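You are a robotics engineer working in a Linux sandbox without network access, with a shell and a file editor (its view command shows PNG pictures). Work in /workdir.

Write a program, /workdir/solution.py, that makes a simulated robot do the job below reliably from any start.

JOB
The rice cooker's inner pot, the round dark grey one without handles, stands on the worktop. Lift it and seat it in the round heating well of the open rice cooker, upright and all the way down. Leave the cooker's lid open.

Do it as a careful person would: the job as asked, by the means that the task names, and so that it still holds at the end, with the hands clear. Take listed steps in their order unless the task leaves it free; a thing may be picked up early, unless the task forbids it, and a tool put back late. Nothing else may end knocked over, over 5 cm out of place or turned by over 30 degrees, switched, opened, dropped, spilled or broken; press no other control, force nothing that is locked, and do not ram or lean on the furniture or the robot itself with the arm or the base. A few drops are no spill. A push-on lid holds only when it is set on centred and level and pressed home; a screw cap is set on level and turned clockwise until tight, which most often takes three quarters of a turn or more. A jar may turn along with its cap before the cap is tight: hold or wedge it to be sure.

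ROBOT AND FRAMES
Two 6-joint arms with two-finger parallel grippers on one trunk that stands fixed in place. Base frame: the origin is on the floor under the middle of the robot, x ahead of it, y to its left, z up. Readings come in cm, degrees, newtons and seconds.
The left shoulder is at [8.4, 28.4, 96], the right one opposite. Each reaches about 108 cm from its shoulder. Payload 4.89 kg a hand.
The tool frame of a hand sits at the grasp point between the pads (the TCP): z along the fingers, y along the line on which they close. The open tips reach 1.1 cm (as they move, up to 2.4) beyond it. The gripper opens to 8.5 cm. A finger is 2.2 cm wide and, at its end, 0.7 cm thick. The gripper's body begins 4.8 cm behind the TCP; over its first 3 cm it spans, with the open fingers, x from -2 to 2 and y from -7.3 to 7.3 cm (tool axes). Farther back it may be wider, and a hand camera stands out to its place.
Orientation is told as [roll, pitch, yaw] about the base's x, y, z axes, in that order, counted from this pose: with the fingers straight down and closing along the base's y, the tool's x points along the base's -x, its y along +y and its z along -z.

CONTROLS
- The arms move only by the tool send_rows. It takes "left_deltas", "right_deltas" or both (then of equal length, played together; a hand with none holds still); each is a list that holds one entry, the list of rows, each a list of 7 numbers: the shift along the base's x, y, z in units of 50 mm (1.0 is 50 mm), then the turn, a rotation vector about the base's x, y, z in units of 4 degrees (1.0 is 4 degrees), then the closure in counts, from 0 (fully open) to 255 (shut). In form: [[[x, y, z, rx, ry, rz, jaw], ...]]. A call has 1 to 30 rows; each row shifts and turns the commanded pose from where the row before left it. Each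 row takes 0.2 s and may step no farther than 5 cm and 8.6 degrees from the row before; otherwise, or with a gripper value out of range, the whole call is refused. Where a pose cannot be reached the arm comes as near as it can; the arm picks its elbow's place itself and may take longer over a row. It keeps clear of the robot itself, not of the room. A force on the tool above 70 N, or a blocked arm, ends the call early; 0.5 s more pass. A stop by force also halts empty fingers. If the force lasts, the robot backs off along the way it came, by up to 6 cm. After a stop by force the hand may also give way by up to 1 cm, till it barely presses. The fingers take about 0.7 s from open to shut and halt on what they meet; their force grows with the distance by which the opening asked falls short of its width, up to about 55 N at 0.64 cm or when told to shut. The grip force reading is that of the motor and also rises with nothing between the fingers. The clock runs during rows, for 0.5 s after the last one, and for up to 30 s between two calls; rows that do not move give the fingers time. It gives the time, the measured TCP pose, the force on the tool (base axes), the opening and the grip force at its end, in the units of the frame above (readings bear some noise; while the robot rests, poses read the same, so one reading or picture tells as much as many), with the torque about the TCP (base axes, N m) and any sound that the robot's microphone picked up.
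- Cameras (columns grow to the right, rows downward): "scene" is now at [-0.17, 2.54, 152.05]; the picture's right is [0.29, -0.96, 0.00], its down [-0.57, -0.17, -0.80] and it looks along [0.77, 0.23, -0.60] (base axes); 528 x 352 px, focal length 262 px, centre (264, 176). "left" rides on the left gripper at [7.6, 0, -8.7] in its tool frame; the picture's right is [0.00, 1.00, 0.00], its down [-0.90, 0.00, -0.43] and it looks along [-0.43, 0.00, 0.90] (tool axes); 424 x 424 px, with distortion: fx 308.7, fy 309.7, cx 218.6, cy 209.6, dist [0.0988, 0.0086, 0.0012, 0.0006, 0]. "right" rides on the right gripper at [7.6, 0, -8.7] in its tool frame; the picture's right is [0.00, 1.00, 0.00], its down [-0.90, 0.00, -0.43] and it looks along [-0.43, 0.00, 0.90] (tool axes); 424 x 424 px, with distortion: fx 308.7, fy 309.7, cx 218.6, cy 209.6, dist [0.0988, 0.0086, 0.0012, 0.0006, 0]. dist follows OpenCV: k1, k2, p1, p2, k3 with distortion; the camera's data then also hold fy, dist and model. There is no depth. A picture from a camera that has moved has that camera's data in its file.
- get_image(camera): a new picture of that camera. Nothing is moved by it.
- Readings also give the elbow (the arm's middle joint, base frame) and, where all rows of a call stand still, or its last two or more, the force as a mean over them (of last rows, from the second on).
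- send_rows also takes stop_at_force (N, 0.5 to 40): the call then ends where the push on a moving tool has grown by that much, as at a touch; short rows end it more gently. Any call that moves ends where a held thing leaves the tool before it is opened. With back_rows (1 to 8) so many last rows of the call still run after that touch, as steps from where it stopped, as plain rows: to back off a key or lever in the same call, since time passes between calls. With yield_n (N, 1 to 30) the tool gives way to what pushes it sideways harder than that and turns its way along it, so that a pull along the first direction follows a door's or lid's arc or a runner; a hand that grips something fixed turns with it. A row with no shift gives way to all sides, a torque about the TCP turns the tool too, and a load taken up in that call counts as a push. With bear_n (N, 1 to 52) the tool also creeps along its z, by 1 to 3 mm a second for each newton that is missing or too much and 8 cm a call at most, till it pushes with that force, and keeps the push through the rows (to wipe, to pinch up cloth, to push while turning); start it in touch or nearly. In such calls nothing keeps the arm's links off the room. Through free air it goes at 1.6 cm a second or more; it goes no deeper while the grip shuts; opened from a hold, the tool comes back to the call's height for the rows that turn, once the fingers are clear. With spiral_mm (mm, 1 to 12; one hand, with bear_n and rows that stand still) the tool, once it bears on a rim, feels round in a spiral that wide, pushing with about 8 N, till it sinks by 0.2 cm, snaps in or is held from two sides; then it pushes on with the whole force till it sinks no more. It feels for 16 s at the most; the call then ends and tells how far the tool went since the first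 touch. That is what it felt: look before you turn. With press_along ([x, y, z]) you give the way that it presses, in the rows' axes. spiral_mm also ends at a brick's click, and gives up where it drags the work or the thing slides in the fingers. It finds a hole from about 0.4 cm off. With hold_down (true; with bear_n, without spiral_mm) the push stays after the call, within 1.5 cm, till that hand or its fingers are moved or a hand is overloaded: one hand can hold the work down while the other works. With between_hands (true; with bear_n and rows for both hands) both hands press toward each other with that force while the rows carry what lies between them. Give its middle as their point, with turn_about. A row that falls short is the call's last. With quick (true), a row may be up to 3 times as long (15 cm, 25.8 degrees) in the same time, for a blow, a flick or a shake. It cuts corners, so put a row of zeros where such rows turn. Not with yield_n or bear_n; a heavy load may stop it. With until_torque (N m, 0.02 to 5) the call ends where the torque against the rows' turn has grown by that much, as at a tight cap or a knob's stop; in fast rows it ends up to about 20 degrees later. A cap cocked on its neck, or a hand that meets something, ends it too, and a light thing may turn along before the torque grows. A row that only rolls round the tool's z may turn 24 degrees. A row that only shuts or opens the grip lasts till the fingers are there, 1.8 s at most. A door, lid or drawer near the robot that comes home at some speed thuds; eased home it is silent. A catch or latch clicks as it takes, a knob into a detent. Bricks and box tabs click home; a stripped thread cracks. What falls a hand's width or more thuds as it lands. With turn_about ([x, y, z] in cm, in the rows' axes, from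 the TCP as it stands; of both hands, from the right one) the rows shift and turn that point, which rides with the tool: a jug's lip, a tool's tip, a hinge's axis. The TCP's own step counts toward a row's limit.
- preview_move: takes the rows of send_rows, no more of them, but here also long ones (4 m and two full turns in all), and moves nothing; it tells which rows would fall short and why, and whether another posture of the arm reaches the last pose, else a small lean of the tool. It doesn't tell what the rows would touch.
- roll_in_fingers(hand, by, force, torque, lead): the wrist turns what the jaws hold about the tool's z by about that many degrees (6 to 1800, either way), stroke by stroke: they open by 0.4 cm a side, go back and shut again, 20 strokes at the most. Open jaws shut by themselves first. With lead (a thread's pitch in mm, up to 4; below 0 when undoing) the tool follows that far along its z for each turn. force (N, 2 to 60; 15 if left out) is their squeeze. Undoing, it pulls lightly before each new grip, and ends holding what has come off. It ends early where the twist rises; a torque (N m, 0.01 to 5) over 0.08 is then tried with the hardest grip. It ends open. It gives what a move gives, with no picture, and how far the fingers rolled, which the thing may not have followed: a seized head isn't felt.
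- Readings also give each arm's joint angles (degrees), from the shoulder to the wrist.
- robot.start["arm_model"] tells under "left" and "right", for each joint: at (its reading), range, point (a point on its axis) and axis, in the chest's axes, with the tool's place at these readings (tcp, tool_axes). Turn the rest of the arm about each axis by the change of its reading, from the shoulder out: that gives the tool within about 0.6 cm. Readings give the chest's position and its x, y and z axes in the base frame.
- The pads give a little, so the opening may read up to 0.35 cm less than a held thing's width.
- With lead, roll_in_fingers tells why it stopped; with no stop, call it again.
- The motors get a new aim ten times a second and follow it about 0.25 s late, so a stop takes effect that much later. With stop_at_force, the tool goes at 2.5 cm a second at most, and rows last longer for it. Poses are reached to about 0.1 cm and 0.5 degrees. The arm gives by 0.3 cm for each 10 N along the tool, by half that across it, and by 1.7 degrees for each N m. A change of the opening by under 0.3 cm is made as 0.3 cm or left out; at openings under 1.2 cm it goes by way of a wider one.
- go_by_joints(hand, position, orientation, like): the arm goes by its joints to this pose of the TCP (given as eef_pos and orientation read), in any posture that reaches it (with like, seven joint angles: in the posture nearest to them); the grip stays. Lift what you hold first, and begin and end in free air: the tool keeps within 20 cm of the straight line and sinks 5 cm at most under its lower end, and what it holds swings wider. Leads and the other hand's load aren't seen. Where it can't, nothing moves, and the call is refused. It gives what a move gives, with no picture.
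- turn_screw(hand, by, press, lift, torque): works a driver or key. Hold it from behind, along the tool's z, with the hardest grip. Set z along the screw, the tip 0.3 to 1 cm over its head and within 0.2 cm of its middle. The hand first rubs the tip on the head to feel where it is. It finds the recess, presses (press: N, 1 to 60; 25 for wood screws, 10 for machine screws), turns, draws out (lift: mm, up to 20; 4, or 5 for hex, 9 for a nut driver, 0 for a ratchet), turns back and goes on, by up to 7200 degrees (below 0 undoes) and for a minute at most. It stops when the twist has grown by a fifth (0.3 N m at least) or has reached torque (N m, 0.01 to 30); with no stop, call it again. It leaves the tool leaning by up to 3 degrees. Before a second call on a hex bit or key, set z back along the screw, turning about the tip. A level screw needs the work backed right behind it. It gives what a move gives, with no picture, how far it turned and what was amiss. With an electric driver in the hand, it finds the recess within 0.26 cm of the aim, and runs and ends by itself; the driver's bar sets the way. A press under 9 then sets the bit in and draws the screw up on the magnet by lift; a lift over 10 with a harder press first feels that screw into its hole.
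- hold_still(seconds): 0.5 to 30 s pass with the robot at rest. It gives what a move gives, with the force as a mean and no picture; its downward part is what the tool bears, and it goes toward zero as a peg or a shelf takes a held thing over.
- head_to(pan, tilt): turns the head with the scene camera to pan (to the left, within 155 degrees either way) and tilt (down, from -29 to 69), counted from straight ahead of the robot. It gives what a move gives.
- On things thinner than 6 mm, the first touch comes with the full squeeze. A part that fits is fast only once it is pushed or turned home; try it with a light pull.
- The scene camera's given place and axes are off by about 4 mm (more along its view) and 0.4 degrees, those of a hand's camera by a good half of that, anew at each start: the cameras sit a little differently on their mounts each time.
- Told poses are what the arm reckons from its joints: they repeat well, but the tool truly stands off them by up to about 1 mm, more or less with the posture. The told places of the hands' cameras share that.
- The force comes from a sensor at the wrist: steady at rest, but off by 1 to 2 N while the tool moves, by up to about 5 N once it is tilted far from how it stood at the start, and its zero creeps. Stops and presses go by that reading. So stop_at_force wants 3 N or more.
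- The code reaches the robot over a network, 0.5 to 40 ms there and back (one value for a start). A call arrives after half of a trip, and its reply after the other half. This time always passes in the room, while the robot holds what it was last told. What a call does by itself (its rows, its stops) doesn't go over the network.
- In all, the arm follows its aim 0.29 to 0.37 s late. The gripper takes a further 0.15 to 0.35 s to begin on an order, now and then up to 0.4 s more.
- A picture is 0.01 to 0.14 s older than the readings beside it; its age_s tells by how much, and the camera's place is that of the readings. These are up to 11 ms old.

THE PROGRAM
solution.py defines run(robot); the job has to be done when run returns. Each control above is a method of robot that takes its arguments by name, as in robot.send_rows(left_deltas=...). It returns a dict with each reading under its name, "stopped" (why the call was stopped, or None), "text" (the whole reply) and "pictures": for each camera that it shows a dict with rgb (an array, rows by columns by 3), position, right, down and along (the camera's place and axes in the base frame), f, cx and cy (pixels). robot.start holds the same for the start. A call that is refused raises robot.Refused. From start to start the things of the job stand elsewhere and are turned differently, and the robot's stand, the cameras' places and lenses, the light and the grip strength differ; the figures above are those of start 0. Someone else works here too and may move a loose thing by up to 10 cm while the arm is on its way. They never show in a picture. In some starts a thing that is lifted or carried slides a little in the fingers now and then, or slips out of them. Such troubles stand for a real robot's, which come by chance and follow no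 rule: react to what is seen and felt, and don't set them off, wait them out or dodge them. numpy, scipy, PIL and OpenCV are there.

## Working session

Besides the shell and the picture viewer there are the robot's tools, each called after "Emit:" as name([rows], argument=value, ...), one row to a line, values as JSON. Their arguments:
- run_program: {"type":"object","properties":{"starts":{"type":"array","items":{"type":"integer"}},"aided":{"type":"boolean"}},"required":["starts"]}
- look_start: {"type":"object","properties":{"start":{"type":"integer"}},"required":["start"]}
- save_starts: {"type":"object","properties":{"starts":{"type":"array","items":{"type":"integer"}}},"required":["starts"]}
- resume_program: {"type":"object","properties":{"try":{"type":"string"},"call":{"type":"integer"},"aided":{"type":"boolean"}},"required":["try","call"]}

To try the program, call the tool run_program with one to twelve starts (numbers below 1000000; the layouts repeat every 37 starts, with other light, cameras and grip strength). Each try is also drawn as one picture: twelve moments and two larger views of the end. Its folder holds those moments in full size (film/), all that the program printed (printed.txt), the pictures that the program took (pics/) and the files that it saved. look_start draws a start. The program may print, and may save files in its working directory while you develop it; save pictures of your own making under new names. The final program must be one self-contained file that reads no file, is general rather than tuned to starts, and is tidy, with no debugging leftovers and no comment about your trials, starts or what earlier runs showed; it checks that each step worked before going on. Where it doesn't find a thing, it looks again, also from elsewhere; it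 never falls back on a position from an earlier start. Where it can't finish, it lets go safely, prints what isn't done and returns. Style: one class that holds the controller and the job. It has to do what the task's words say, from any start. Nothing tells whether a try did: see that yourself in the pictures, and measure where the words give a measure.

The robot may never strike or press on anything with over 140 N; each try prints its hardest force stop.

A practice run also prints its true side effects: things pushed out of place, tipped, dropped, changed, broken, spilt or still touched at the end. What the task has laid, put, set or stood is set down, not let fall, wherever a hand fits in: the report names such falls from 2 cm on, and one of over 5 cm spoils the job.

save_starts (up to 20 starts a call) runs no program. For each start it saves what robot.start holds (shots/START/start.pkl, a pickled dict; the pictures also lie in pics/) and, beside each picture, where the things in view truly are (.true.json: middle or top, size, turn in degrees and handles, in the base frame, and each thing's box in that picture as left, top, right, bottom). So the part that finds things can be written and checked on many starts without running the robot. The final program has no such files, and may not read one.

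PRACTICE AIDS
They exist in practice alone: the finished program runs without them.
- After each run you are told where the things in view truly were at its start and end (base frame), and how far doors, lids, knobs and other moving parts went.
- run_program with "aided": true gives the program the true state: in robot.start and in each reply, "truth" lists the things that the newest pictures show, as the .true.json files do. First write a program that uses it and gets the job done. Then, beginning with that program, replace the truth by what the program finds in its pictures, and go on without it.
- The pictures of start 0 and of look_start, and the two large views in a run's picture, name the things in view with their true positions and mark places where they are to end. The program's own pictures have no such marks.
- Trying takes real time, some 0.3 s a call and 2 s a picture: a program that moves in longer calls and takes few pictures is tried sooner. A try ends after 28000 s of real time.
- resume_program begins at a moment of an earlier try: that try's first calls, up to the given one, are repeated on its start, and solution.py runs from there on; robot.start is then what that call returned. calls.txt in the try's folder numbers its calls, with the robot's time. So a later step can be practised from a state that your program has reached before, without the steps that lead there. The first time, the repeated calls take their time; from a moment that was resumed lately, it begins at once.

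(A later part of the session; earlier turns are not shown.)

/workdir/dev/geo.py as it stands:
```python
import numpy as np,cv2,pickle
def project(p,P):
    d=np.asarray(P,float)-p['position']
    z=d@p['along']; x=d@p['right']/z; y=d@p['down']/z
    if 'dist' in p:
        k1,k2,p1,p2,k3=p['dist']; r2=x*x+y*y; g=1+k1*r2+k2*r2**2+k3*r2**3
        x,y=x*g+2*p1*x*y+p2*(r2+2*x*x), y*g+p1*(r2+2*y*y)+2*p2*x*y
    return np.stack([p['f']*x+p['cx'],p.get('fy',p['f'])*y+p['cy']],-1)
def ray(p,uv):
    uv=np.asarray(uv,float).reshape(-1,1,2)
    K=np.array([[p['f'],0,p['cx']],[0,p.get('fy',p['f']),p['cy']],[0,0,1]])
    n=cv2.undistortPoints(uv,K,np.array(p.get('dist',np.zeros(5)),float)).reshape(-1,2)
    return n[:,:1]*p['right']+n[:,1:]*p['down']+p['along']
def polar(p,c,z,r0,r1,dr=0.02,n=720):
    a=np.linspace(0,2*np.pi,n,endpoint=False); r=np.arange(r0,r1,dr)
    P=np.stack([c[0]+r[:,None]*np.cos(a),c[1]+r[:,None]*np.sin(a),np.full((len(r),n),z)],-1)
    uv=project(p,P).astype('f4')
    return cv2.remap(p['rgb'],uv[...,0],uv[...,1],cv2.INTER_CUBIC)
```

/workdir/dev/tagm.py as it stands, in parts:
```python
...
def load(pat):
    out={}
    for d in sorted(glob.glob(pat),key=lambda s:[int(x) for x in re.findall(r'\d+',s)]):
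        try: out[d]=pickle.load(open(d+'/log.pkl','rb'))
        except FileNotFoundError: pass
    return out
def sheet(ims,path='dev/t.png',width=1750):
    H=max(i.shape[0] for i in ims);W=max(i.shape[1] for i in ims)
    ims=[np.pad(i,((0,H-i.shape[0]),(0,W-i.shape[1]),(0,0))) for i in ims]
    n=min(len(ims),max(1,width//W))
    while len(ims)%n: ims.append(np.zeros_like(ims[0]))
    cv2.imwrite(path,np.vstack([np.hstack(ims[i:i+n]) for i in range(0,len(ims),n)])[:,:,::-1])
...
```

View /workdir/dev/t.png

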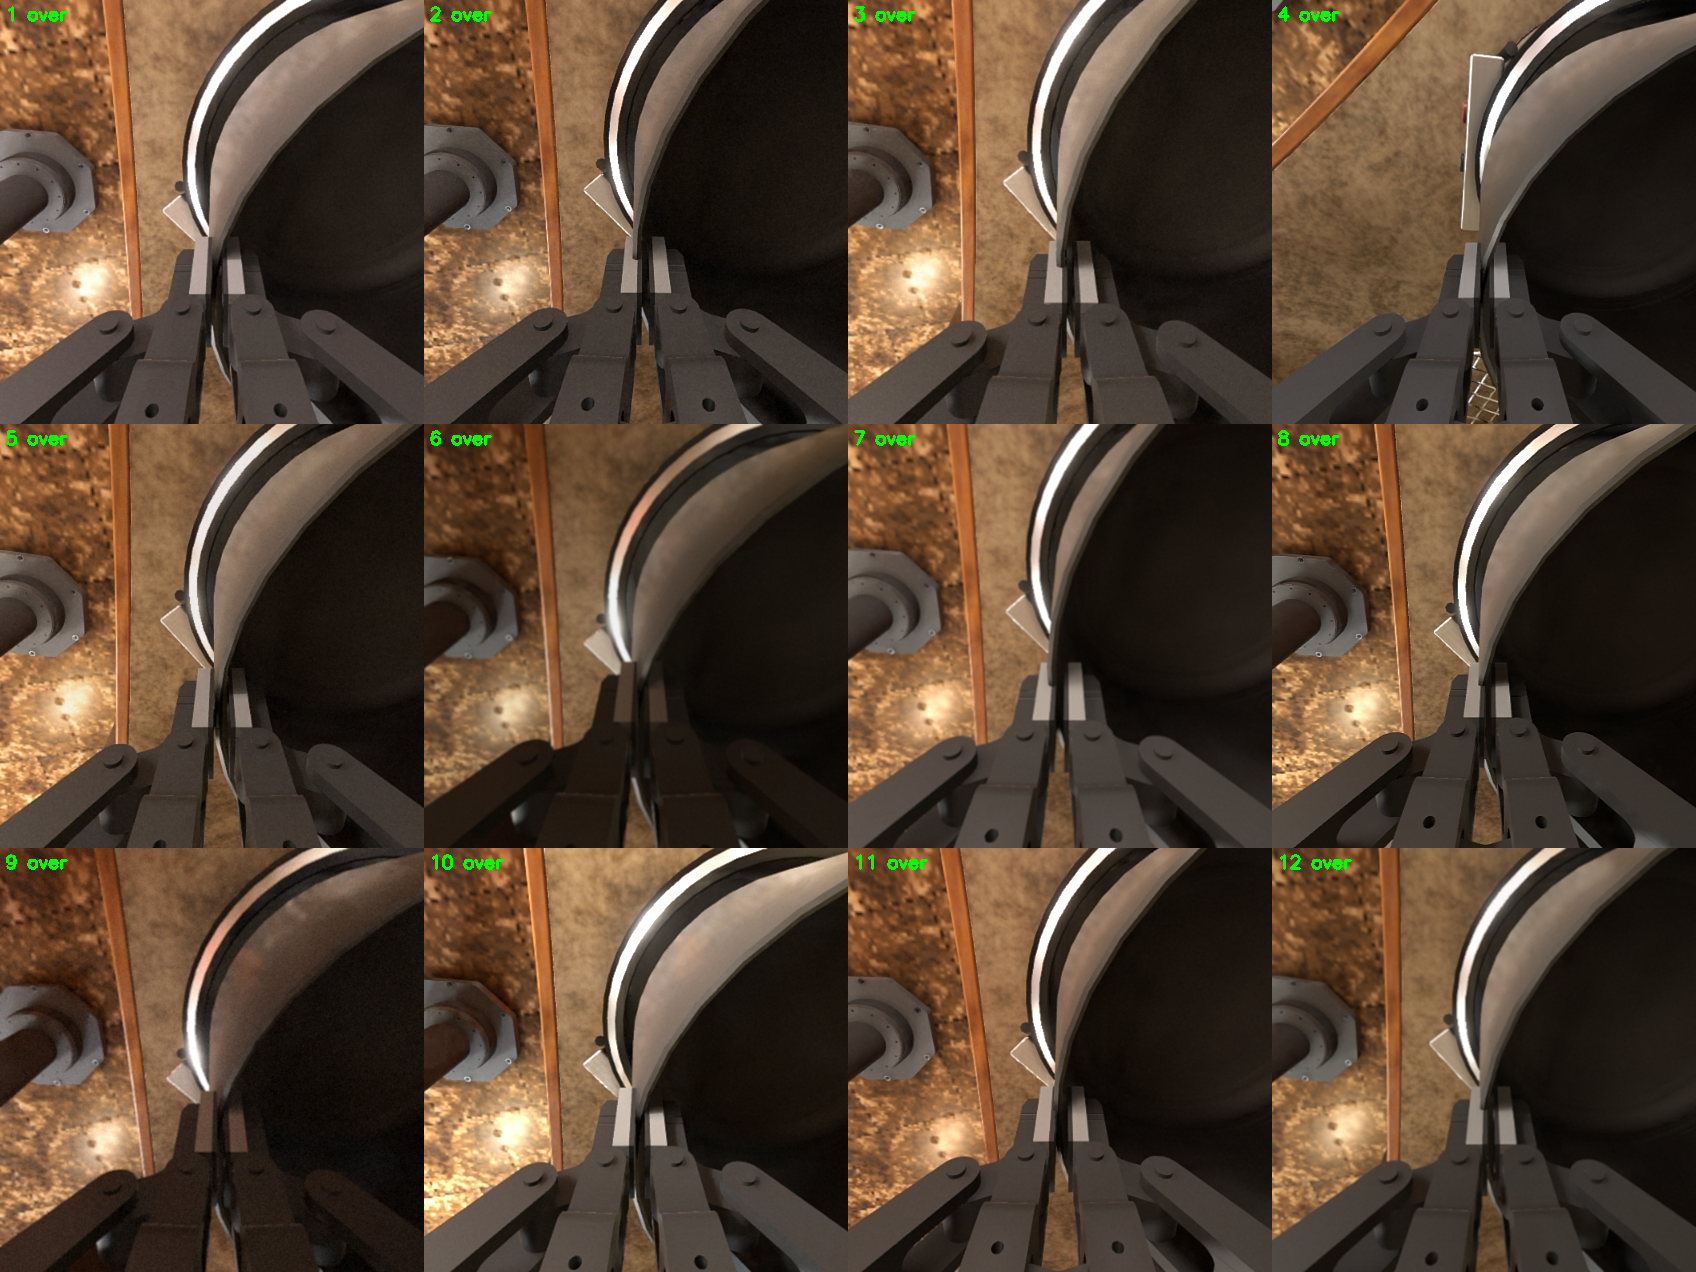

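```bash
cd /workdir; cat > dev/a.py <<'E'
import sys;sys.path.insert(0,'dev')
from geo import *; from tagm import *
D=load('runs/009_*'); ims=[]
for d,L in list(D.items())[::2]:
    p=L[0]['pic']; T={t['name']:t for e in L[::-1] for t in e['truth']}
    for c,half in ((np.array(T['rice cooker']['centre'])+[2,2,13],30),(np.array(T['rice cooker pot']['centre']),20)):
        u=project(p,c); s=half*p['f']/np.linalg.norm(c-p['position'])
        M=np.array([[2*s/290,0,u[0]-s],[0,2*s/290,u[1]-s]])
        ims.append(cv2.warpAffine(p['rgb'],M,(290,290),flags=cv2.WARP_INVERSE_MAP|cv2.INTER_CUBIC))
ims=ims[::2]+ims[1::2]
for tag in ('well1','pot1','pot2','done'):
  for d,L in list(D.items())[::2]:
    ims.append(cv2.resize([e for e in L if e['tag']==tag][0]['pic']['rgb'],(290,290),interpolation=cv2.INTER_AREA))
sheet(ims)
E
python3 dev/a.py
```

```text
(no output)
```

View /workdir/dev/t.png

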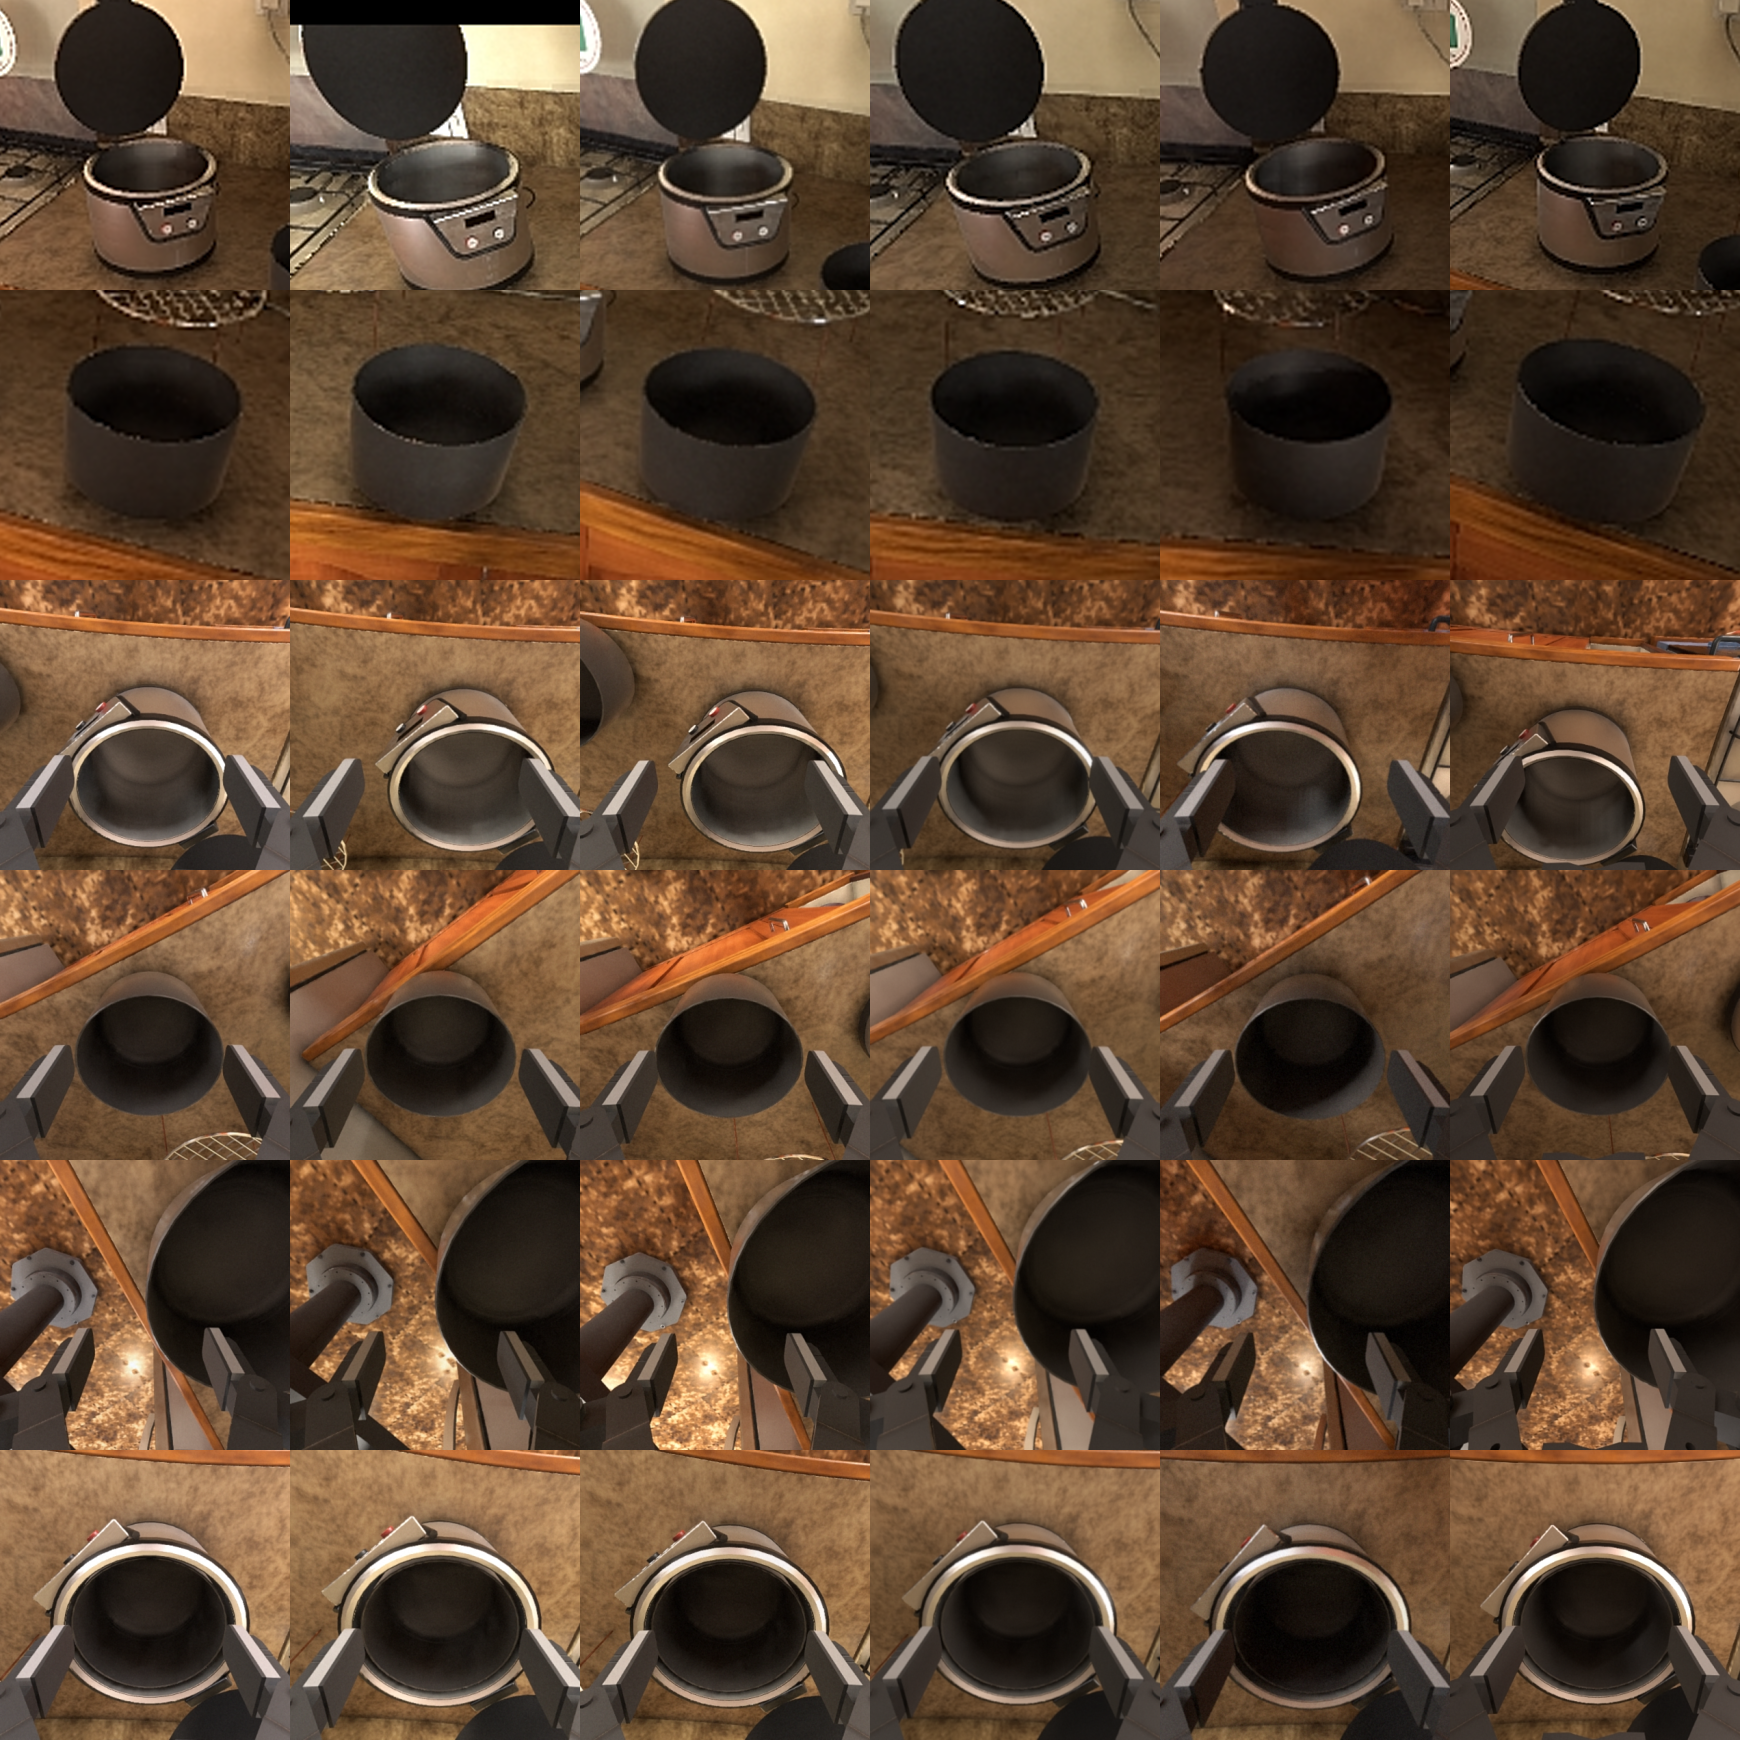

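```bash
cd /workdir; ls; ls dev runs | head -100; cat dev/base.py; cat dev/geo.py; cat dev/tagm.py
```

```text
dev
pics
runs
shots
solution.py
start0
dev:
a.py
base.py
geo.py
m0.png
m1.png
m2.png
m3.png
mont.py
pp.sh
summ.py
t.png
t2.png
tagm.py

runs:
003_start4
004_start0
005_start0
006_start0
007_start0
008_start0
009_start1
009_start10
009_start11
009_start12
009_start2
009_start3
009_start4
009_start5
009_start6
009_start7
009_start8
009_start9
import numpy as np, cv2, pickle
from scipy.spatial.transform import Rotation as Rot
R0=np.diag([-1.,1,-1])
def ori(rpy): return Rot.from_euler('xyz',rpy,degrees=True).as_matrix()@R0
class B:
    def __init__(s,robot):
        s.r=robot; s.last=robot.start; s.jaw={'left':0,'right':0}; s.n=0; s.log=[]
    def pose(s,h): return np.array(s.last[h+'_eef_pos'],float), ori(s.last[h+'_orientation'])
    def rows(s,h,p,R,step=4.0,turn=7.0,jaw=None):
        p0,Ra=s.pose(h)
        d=np.array(p,float)-p0; rv=np.degrees(Rot.from_matrix(R@Ra.T).as_rotvec())
        n=int(max(1,np.ceil(np.linalg.norm(d)/step),np.ceil(np.linalg.norm(rv)/turn)))
        if jaw is not None: s.jaw[h]=jaw
        return [[*map(float,d/n/5),*map(float,rv/n/4),s.jaw[h]]]*n
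    def send(s,h,rows,**k):
        for i in range(0,len(rows),30):
            s.last=s.r.send_rows(**{h+'_deltas':[rows[i:i+30]]},**k)
            if s.last['stopped']: break
        s.show(h)
        return s.last
    def show(s,h):
        L=s.last
        print(h,'t',L['t'],'p',L[h+'_eef_pos'],'o',L[h+'_orientation'],'F',L[h+'_wrist_force'],'T',L[h+'_ft_torque'],'gap',L[h+'_finger_gap'],L[h+'_grasp_force'],'J',L[h+'_joint angles'],'stop',L['stopped'], 'pics',list(L.get('pictures',{})))
    def go(s,h,p,rpy,step=4.0,turn=7.0,jaw=None,**k):
        R=ori(rpy) if np.ndim(rpy)==1 else rpy
        return s.send(h,s.rows(h,p,R,step,turn,jaw),**k)
    def pic(s,c,tag=''):
        r=s.r.get_image(camera=c); p=r['pictures'][c]
        s.log.append(dict(cam=c,tag=tag,pic=p,truth=r.get('truth'),read={k:v for k,v in s.last.items() if k not in('pictures','truth')}))
        s.note(r)
        return p
    T={}
    def note(s,r):
        for t in r.get('truth') or []: s.T[t['name']]=t
        out=[]
        for t in r.get('truth') or []:
            if t['name'] in('rice cooker pot','rice cooker'): out.append(f"{t['name'][5:]} {t['centre']} tilt {t.get('tilt')} yaw {t.get('yaw')} z {t['foot_top_z']}")
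        print('   TRUE',len(s.log)-1,s.log[-1]['tag'],' | '.join(out))
import numpy as np,cv2,pickle
def project(p,P):
    d=np.asarray(P,float)-p['position']
    z=d@p['along']; x=d@p['right']/z; y=d@p['down']/z
    if 'dist' in p:
        k1,k2,p1,p2,k3=p['dist']; r2=x*x+y*y; g=1+k1*r2+k2*r2**2+k3*r2**3
        x,y=x*g+2*p1*x*y+p2*(r2+2*x*x), y*g+p1*(r2+2*y*y)+2*p2*x*y
    return np.stack([p['f']*x+p['cx'],p.get('fy',p['f'])*y+p['cy']],-1)
def ray(p,uv):
    uv=np.asarray(uv,float).reshape(-1,1,2)
    K=np.array([[p['f'],0,p['cx']],[0,p.get('fy',p['f']),p['cy']],[0,0,1]])
    n=cv2.undistortPoints(uv,K,np.array(p.get('dist',np.zeros(5)),float)).reshape(-1,2)
    return n[:,:1]*p['right']+n[:,1:]*p['down']+p['along']
def polar(p,c,z,r0,r1,dr=0.02,n=720):
    a=np.linspace(0,2*np.pi,n,endpoint=False); r=np.arange(r0,r1,dr)
    P=np.stack([c[0]+r[:,None]*np.cos(a),c[1]+r[:,None]*np.sin(a),np.full((len(r),n),z)],-1)
    uv=project(p,P).astype('f4')
    return cv2.remap(p['rgb'],uv[...,0],uv[...,1],cv2.INTER_CUBIC)
import sys,pickle,glob,numpy as np,cv2,re
def load(pat):
    out={}
    for d in sorted(glob.glob(pat),key=lambda s:[int(x) for x in re.findall(r'\d+',s)]):
        try: out[d]=pickle.load(open(d+'/log.pkl','rb'))
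        except FileNotFoundError: pass
    return out
def sheet(ims,path='dev/t.png',width=1750):
    H=max(i.shape[0] for i in ims);W=max(i.shape[1] for i in ims)
    ims=[np.pad(i,((0,H-i.shape[0]),(0,W-i.shape[1]),(0,0))) for i in ims]
    n=min(len(ims),max(1,width//W))
    while len(ims)%n: ims.append(np.zeros_like(ims[0]))
    cv2.imwrite(path,np.vstack([np.hstack(ims[i:i+n]) for i in range(0,len(ims),n)])[:,:,::-1])
if __name__=='__main__':
    ims=[]
    for d,L in load(sys.argv[1]).items():
        for tag in sys.argv[2].split(','):
            es=[e for e in L if e['tag']==tag and (e['cam']=='scene')==(sys.argv[3]=='scene')]
            if not es: continue
            sc=float(sys.argv[4]) if len(sys.argv)>4 else 1
            im=cv2.resize(es[0]['pic']['rgb'],None,fx=sc,fy=sc,interpolation=cv2.INTER_AREA); cv2.putText(im,d.split('start')[1]+' '+tag,(5,20),0,0.6,(0,255,0),2); ims.append(im)
    sheet(ims)
```

```bash
cd /workdir; cat solution.py; cat shots/0/pics/*scene*.true.json; ls shots/0/pics
```

```text
import numpy as np, cv2, pickle
from scipy.spatial.transform import Rotation as Rot
R0=np.diag([-1.,1,-1])
def ori(rpy): return Rot.from_euler('xyz',rpy,degrees=True).as_matrix()@R0
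class B:
    def __init__(s,robot):
        s.r=robot; s.last=robot.start; s.jaw={'left':0,'right':0}; s.n=0; s.log=[]
    def pose(s,h): return np.array(s.last[h+'_eef_pos'],float), ori(s.last[h+'_orientation'])
    def rows(s,h,p,R,step=4.0,turn=7.0,jaw=None):
        p0,Ra=s.pose(h)
        d=np.array(p,float)-p0; rv=np.degrees(Rot.from_matrix(R@Ra.T).as_rotvec())
        n=int(max(1,np.ceil(np.linalg.norm(d)/step),np.ceil(np.linalg.norm(rv)/turn)))
        if jaw is not None: s.jaw[h]=jaw
        return [[*map(float,d/n/5),*map(float,rv/n/4),s.jaw[h]]]*n
    def send(s,h,rows,**k):
        for i in range(0,len(rows),30):
            s.last=s.r.send_rows(**{h+'_deltas':[rows[i:i+30]]},**k)
            if s.last['stopped']: break
        s.show(h)
        return s.last
    def show(s,h):
        L=s.last
        print(h,'t',L['t'],'p',L[h+'_eef_pos'],'o',L[h+'_orientation'],'F',L[h+'_wrist_force'],'T',L[h+'_ft_torque'],'gap',L[h+'_finger_gap'],L[h+'_grasp_force'],'J',L[h+'_joint angles'],'stop',L['stopped'], 'pics',list(L.get('pictures',{})))
    def go(s,h,p,rpy,step=4.0,turn=7.0,jaw=None,**k):
        R=ori(rpy) if np.ndim(rpy)==1 else rpy
        return s.send(h,s.rows(h,p,R,step,turn,jaw),**k)
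    def pic(s,c,tag=''):
        r=s.r.get_image(camera=c); p=r['pictures'][c]
        s.log.append(dict(cam=c,tag=tag,pic=p,truth=r.get('truth'),read={k:v for k,v in s.last.items() if k not in('pictures','truth')}))
        s.note(r)
        return p
    T={}
    def note(s,r):
        for t in r.get('truth') or []: s.T[t['name']]=t
        out=[]
        for t in r.get('truth') or []:
            if t['name'] in('rice cooker pot','rice cooker'): out.append(f"{t['name'][5:]} {t['centre']} tilt {t.get('tilt')} yaw {t.get('yaw')} z {t['foot_top_z']}")
        print('   TRUE',len(s.log)-1,s.log[-1]['tag'],' | '.join(out))
BASE={'left':np.array([6.,42]),'right':np.array([6.,-42])}
def unit(v): return v/np.linalg.norm(v)
def deg(v): return np.degrees(np.arctan2(v[1],v[0]))
def reach(z): return np.sqrt(82**2-(z-71.8)**2)+10
def run(robot):
    b=B(robot)
    try: job(b,robot)
    finally: pickle.dump(b.log,open('log.pkl','wb'))
def job(b,robot):
    for h,sg in (('right',-1),('left',1)):
        p,R=b.pose(h); u=unit(p[:2]-BASE[h])
        b.go(h,[*(BASE[h]+27*u),120],R)
        a0=deg(u); a1=15 if h=='left' else 0
        for a in np.linspace(a0,a1,int(abs(a1-a0)//30)+2)[1:]:
            b.go(h,[*(BASE[h]+27*np.array([np.cos(np.radians(a)),np.sin(np.radians(a))])),120],R)
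    b.pic('scene','parked')
    pot=lambda: np.array(b.T['rice cooker pot']['centre'][:2])
    def well():
        if 'rice cooker well' in b.T and b.T['rice cooker well'] in b.log[-1]['truth']: return np.array(b.T['rice cooker well'].get('top',b.T['rice cooker well'].get('centre'))[:2])
        if 'rice cooker' in b.T: return np.array(b.T['rice cooker']['centre'][:2])-0.1
        return np.array([85,47.]) if pot()[1]>-30 else np.array([89.9,-32.9])
    h=min(BASE,key=lambda k:np.linalg.norm(well()-BASE[k]))
    u=unit(well()-BASE[h]); 
    b.go(h,[*(well()-18*u),125],[0,0,deg(u)]); b.pic(h,'well1')
    u=unit(well()-BASE[h]); 
    b.go(h,[*(well()-11*u),122],[0,0,deg(u)]); b.pic(h,'well2')
    u=unit(pot()-BASE[h])
    b.go(h,[*(pot()-13*u),118],[0,0,deg(u)]); b.pic(h,'pot1')
    for i in range(3):
        c=pot(); u=unit(c-BASE[h])
        b.go(h,[*(c-10.6*u),109],[0,0,deg(u)-90],jaw=60); b.pic(h,'pot2')
        if np.linalg.norm(pot()-c)<0.5:
            b.go(h,[*(c-10.6*u),101.6],[0,0,deg(u)-90],step=0.5,stop_at_force=5); b.pic(h,'pot3')
            if np.linalg.norm(pot()-c)<0.5: break
            b.go(h,[*(c-10.6*u),109],[0,0,deg(u)-90])
    b.send(h,[[0,0,0,0,0,0,255]]*6); b.jaw[h]=255; b.pic(h,'shut')
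    b.go(h,[*(c-10.6*u),105],[0,0,deg(u)-90],step=1); b.pic(h,'lift')
    if b.last['stopped']: return after(b,h)
    b.go(h,[*(c-10.6*u+3*unit(well()-c)),122.8],[0,0,deg(u)-90],step=2); b.pic(h,'high'); b.pic('scene','high')
    if b.last['stopped']: return after(b,h)
    p,R=b.pose(h); off=R.T@(np.array(b.T['rice cooker pot']['centre'])-p)
    w=well(); u=unit(w-BASE[h]); R=ori([0,0,deg(u)-90]); q=w-(R@off)[:2]
    b.go(h,[*(q-12*unit(w-c)),122.8],R,step=2,turn=3); b.pic(h,'near'); b.pic('scene','near')
    if b.last['stopped']: return after(b,h)
    for i in range(2):
        p,R=b.pose(h); off=R.T@(np.array(b.T['rice cooker pot']['centre'])-p)
        w=well(); u=unit(w-BASE[h]); R=ori([0,0,deg(u)-90]); q=w-(R@off)[:2]
        b.go(h,[*q,122.8],R,step=0.5,turn=3,stop_at_force=5); b.pic(h,'over'); b.pic('scene','over')
        if b.last['stopped']: return after(b,h)
        if np.linalg.norm(pot()-well())<0.4: break
    b.go(h,[*q,116],R,step=0.5,stop_at_force=4); b.pic(h,'half')
    b.go(h,[*q,106],R,step=0.5,stop_at_force=4); b.pic(h,'down')
    p,R=b.pose(h)
    b.send(h,[[0,0,0,0,0,0,222]]*5); b.jaw[h]=222
    b.go(h,p+[0,0,6],R,step=1)
    b.go(h,[*(w-11*u),122],[0,0,deg(u)],jaw=0); b.pic(h,'done')
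def after(b,h):
    print(b.last['text'])
    b.last=b.r.hold_still(seconds=2); b.show(h); b.pic(h,'after'); b.pic('scene','after')
{"time_s": 0.0, "things": [{"name": "rice cooker pot", "centre": [72.2, -4.9, 94.1], "size": [22.0, 22.0, 14.2], "yaw": -136.0, "tilt": 0, "foot_top_z": [87.0, 101.2], "box": [315, 160, 390, 230]}, {"name": "rice cooker cook key", "centre": [72.8, 38.3, 100.7], "moves": "slides", "axis": [0.71, 0.71, 0.0], "now": -0.0, "shut_open": [0.0, 0.3]}, {"name": "rice cooker stop key", "centre": [76.4, 34.8, 100.7], "moves": "slides", "axis": [0.71, 0.71, 0.0], "now": -0.0, "shut_open": [0.0, 0.3]}, {"name": "rice cooker", "centre": [85.1, 47.1, 97.0], "size": [26.4, 29.2, 20.0], "yaw": -45.0, "tilt": 0, "foot_top_z": [87.0, 107.1], "box": [189, 109, 255, 183]}]}000_left.json
000_left.png
000_left.true.json
000_right.json
000_right.png
000_right.true.json
000_scene.json
000_scene.png
000_scene.true.json
```

```bash
cd /workdir; cat > dev/s1.py <<'E'
import pickle,sys,numpy as np,cv2
sys.path.insert(0,'dev')
from tagm import sheet
ims=[]
for i in range(int(sys.argv[1]),int(sys.argv[2])):
    d=pickle.load(open(f'shots/{i}/start.pkl','rb'))
    im=d['pictures']['scene']['rgb'].copy(); cv2.putText(im,str(i),(5,20),0,0.6,(0,255,0),2); ims.append(im)
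sheet(ims,width=1600)
E
python3 dev/s1.py 0 12; python3 - <<'E'
import pickle,json
for i in range(37):
    d=pickle.load(open(f'/workdir/shots/{i}/start.pkl','rb'))
    T={}
    for c in('scene','left','right'):
        for t in json.load(open(f'/workdir/shots/{i}/pics/000_{c}.true.json'))['things']: T[t['name']]=t
    p=d['pictures']['scene']
    print(i,T.get('rice cooker pot',{}).get('centre'),T.get('rice cooker',{}).get('centre'),T.get('rice cooker',{}).get('yaw'),d['head pan, tilt'],round(p['f']),d['left_eef_pos'],d['right_eef_pos'],[k for k in T if not k.startswith('rice')])
E
```

```text
0 [72.2, -4.9, 94.1] [85.1, 47.1, 97.0] -45.0 [16.8, 36.8] 262 [48.71, 35.84, 114.19] [47.33, -2.76, 115.08] []
1 [75.7, 8.2, 94.1] [85.1, 47.1, 97.0] -45.0 [20.2, 33.9] 209 [51.93, 41.37, 123.09] [47.38, -1.57, 113.65] []
2 [71.0, 0.5, 94.1] [85.1, 47.1, 97.0] -45.0 [13.1, 39.0] 206 [48.27, 41.65, 114.75] [47.38, -1.27, 115.93] []
3 [70.5, -4.0, 94.1] [85.1, 52.1, 97.0] -45.0 [10.4, 48.1] 253 [48.93, 47.21, 120.6] [47.02, -6.21, 113.94] []
4 [51.1, -53.9, 94.1] None None [-17.2, 34.7] 203 [38.27, -6.59, 122.1] [39.35, -50.64, 122.2] []
5 [71.3, 15.0, 94.1] [85.1, 52.1, 97.0] -45.0 [26.5, 40.2] 268 [51.67, 58.01, 115.57] [38.73, 2.07, 121.52] []
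6 [70.0, 0.5, 94.1] None None [22.5, 46.7] 207 [44.9, 33.56, 123.13] [30.28, -46.15, 119.45] []
7 [72.3, 6.3, 94.1] None None [9.8, 39.9] 202 [46.87, 40.04, 121.04] [47.41, 0.43, 117.83] []
8 [72.7, 1.2, 94.1] [85.1, 47.1, 97.0] -45.0 [11.6, 45.7] 249 [49.67, 40.5, 120.22] [38.67, -3.35, 121.17] []
9 [75.8, 0.5, 94.1] [85.1, 42.1, 97.0] -45.0 [5.9, 30.9] 212 [61.25, 46.11, 114.35] [47.23, -4.36, 115.47] []
10 [70.2, 10.3, 94.1] [85.1, 47.1, 97.0] -45.0 [30.8, 34.0] 232 [49.69, 53.74, 115.23] [47.12, -5.93, 118.11] []
11 [75.8, 6.3, 94.1] None None [27.2, 32.0] 226 [42.64, 36.39, 118.93] [47.29, -3.62, 118.06] []
12 [74.4, 13.2, 94.1] None None [19.0, 43.9] 255 [41.83, 50.12, 115.52] [30.46, -44.07, 119.04] []
13 [72.6, 2.2, 94.1] [85.1, 42.1, 97.0] -45.0 [11.6, 42.5] 235 [54.23, 47.85, 114.19] [38.66, -3.85, 120.54] []
14 [74.7, -2.5, 94.1] [85.1, 47.1, 97.0] -45.0 [16.2, 43.9] 258 [50.66, 43.63, 120.66] [46.4, -9.79, 116.68] []
15 [74.6, 1.0, 94.1] [85.1, 37.1, 97.0] -45.0 [15.4, 29.5] 251 [53.46, 37.01, 119.65] [47.18, -4.75, 117.17] []
16 [71.9, 6.1, 94.1] None None [16.6, 45.5] 247 [44.94, 45.42, 115.3] [47.03, -6.34, 115.43] []
17 [73.9, 13.4, 94.1] [85.1, 52.1, 97.0] -45.0 [26.6, 39.9] 259 [57.79, 54.54, 118.3] [47.39, -2.31, 112.71] []
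18 [71.8, 7.0, 94.1] [85.1, 47.1, 97.0] -45.0 [6.9, 32.3] 232 [56.7, 52.29, 113.67] [38.72, -2.41, 121.3] []
19 [70.1, -0.6, 94.1] None None [17.7, 36.2] 201 [46.0, 32.09, 114.42] [46.41, -9.66, 117.23] []
20 [73.8, 1.5, 94.1] [85.1, 37.1, 97.0] -45.0 [14.0, 42.8] 262 [50.73, 40.95, 115.88] [46.68, -8.39, 114.48] []
21 [74.6, 13.6, 94.1] [85.1, 47.1, 97.0] -45.0 [9.0, 30.2] 213 [53.21, 44.0, 114.3] [47.39, 0.31, 114.71] []
22 [69.4, -0.5, 94.1] [85.1, 47.1, 97.0] -45.0 [20.0, 46.2] 239 [47.12, 42.15, 116.72] [38.8, -0.58, 121.16] []
23 [71.6, 19.0, 94.1] [85.1, 52.1, 97.0] -45.0 [17.8, 31.7] 242 [47.18, 45.87, 118.64] [38.68, 3.41, 122.95] []
24 [72.3, -4.6, 94.1] [85.1, 47.1, 97.0] -45.0 [3.1, 27.9] 210 [52.81, 38.85, 116.73] [30.65, -46.64, 115.64] []
25 [74.0, -3.1, 94.1] [85.1, 42.1, 97.0] -45.0 [23.3, 37.3] 218 [57.62, 35.89, 115.59] [47.02, -5.94, 118.27] []
26 [73.8, -1.5, 94.1] [85.1, 47.1, 97.0] -45.0 [24.6, 39.1] 229 [58.33, 42.04, 117.88] [46.86, -7.45, 113.89] []
27 [74.1, 9.0, 94.1] [85.1, 47.1, 97.0] -45.0 [27.3, 36.6] 260 [51.99, 39.1, 117.4] [47.43, -0.49, 115.2] []
28 [70.5, 10.3, 94.1] [85.1, 47.1, 97.0] -45.0 [21.5, 42.7] 228 [49.38, 43.96, 112.92] [47.38, -1.83, 112.61] []
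29 [73.4, 4.4, 94.1] None None [15.2, 36.0] 263 [49.03, 46.48, 122.87] [38.47, -5.48, 120.95] []
30 [71.2, 10.8, 94.1] None None [27.3, 47.9] 222 [47.08, 52.93, 119.4] [47.37, -3.05, 117.6] []
31 [75.3, 8.6, 94.1] None None [10.7, 37.1] 270 [44.82, 33.69, 122.43] [38.71, -2.38, 122.21] []
32 [71.9, 0.3, 94.1] None None [5.0, 36.7] 266 [40.66, 38.55, 123.46] [47.12, -5.45, 115.58] []
33 [71.3, 13.1, 94.1] [85.1, 52.1, 97.0] -45.0 [15.4, 40.6] 270 [47.99, 41.87, 115.44] [38.56, -3.73, 120.78] []
34 [70.9, 7.6, 94.1] None None [27.1, 36.2] 223 [42.91, 36.12, 120.14] [46.91, -7.17, 116.23] []
35 [72.3, 2.5, 94.1] None None [7.8, 43.0] 258 [45.01, 41.76, 117.14] [47.19, -4.86, 115.01] []
36 [73.3, 8.6, 94.1] [85.1, 47.1, 97.0] -45.0 [6.7, 33.3] 217 [57.73, 55.04, 114.1] [47.02, -6.31, 113.91] []
```

View /workdir/dev/t.png

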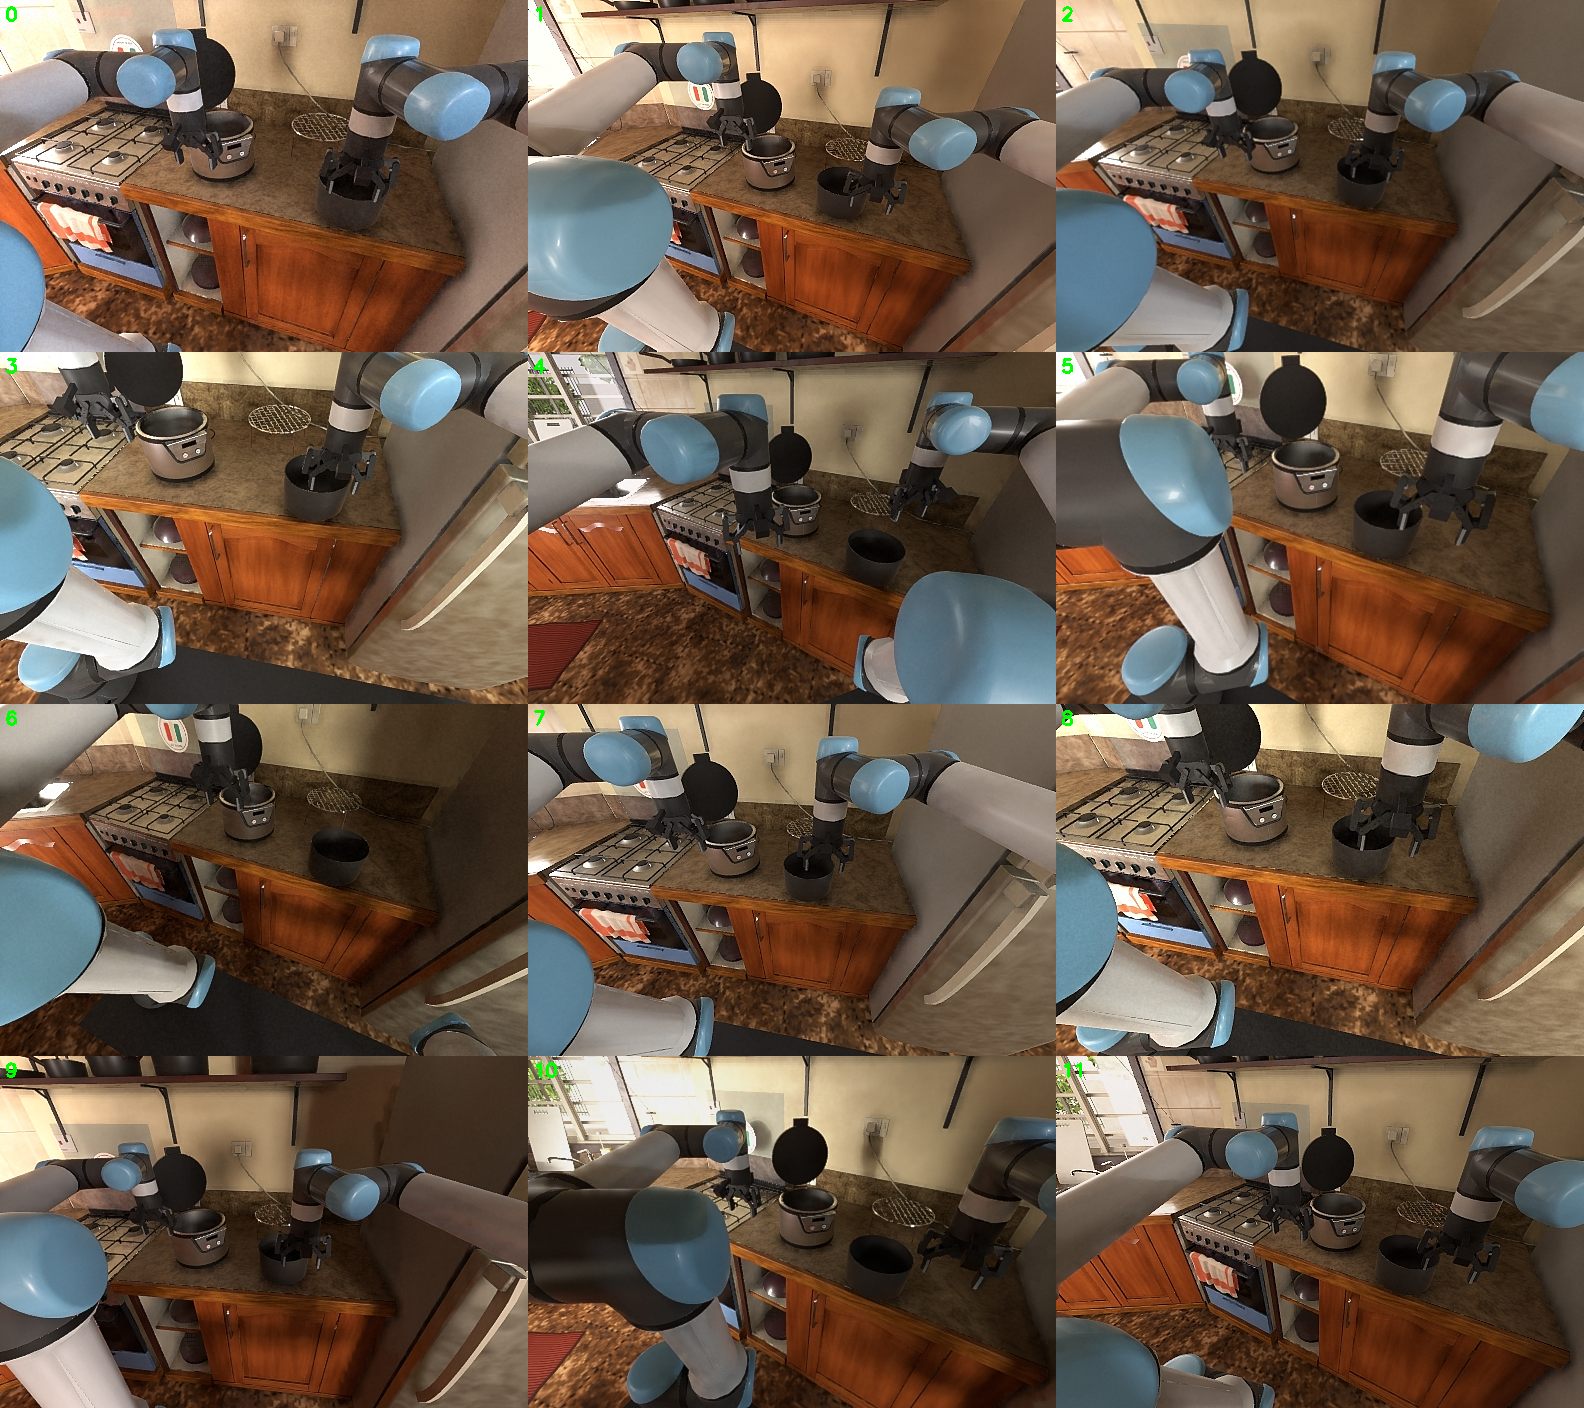

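```bash
cd /workdir; python3 dev/tagm.py 'runs/009_*' parked scene 1; cp dev/t.png dev/t2.png;  python3 dev/tagm.py 'runs/009_start[1479]' well1,pot1,pot2,pot3,shut,high,near,over hand 0.5
```

```text
(no output)
```

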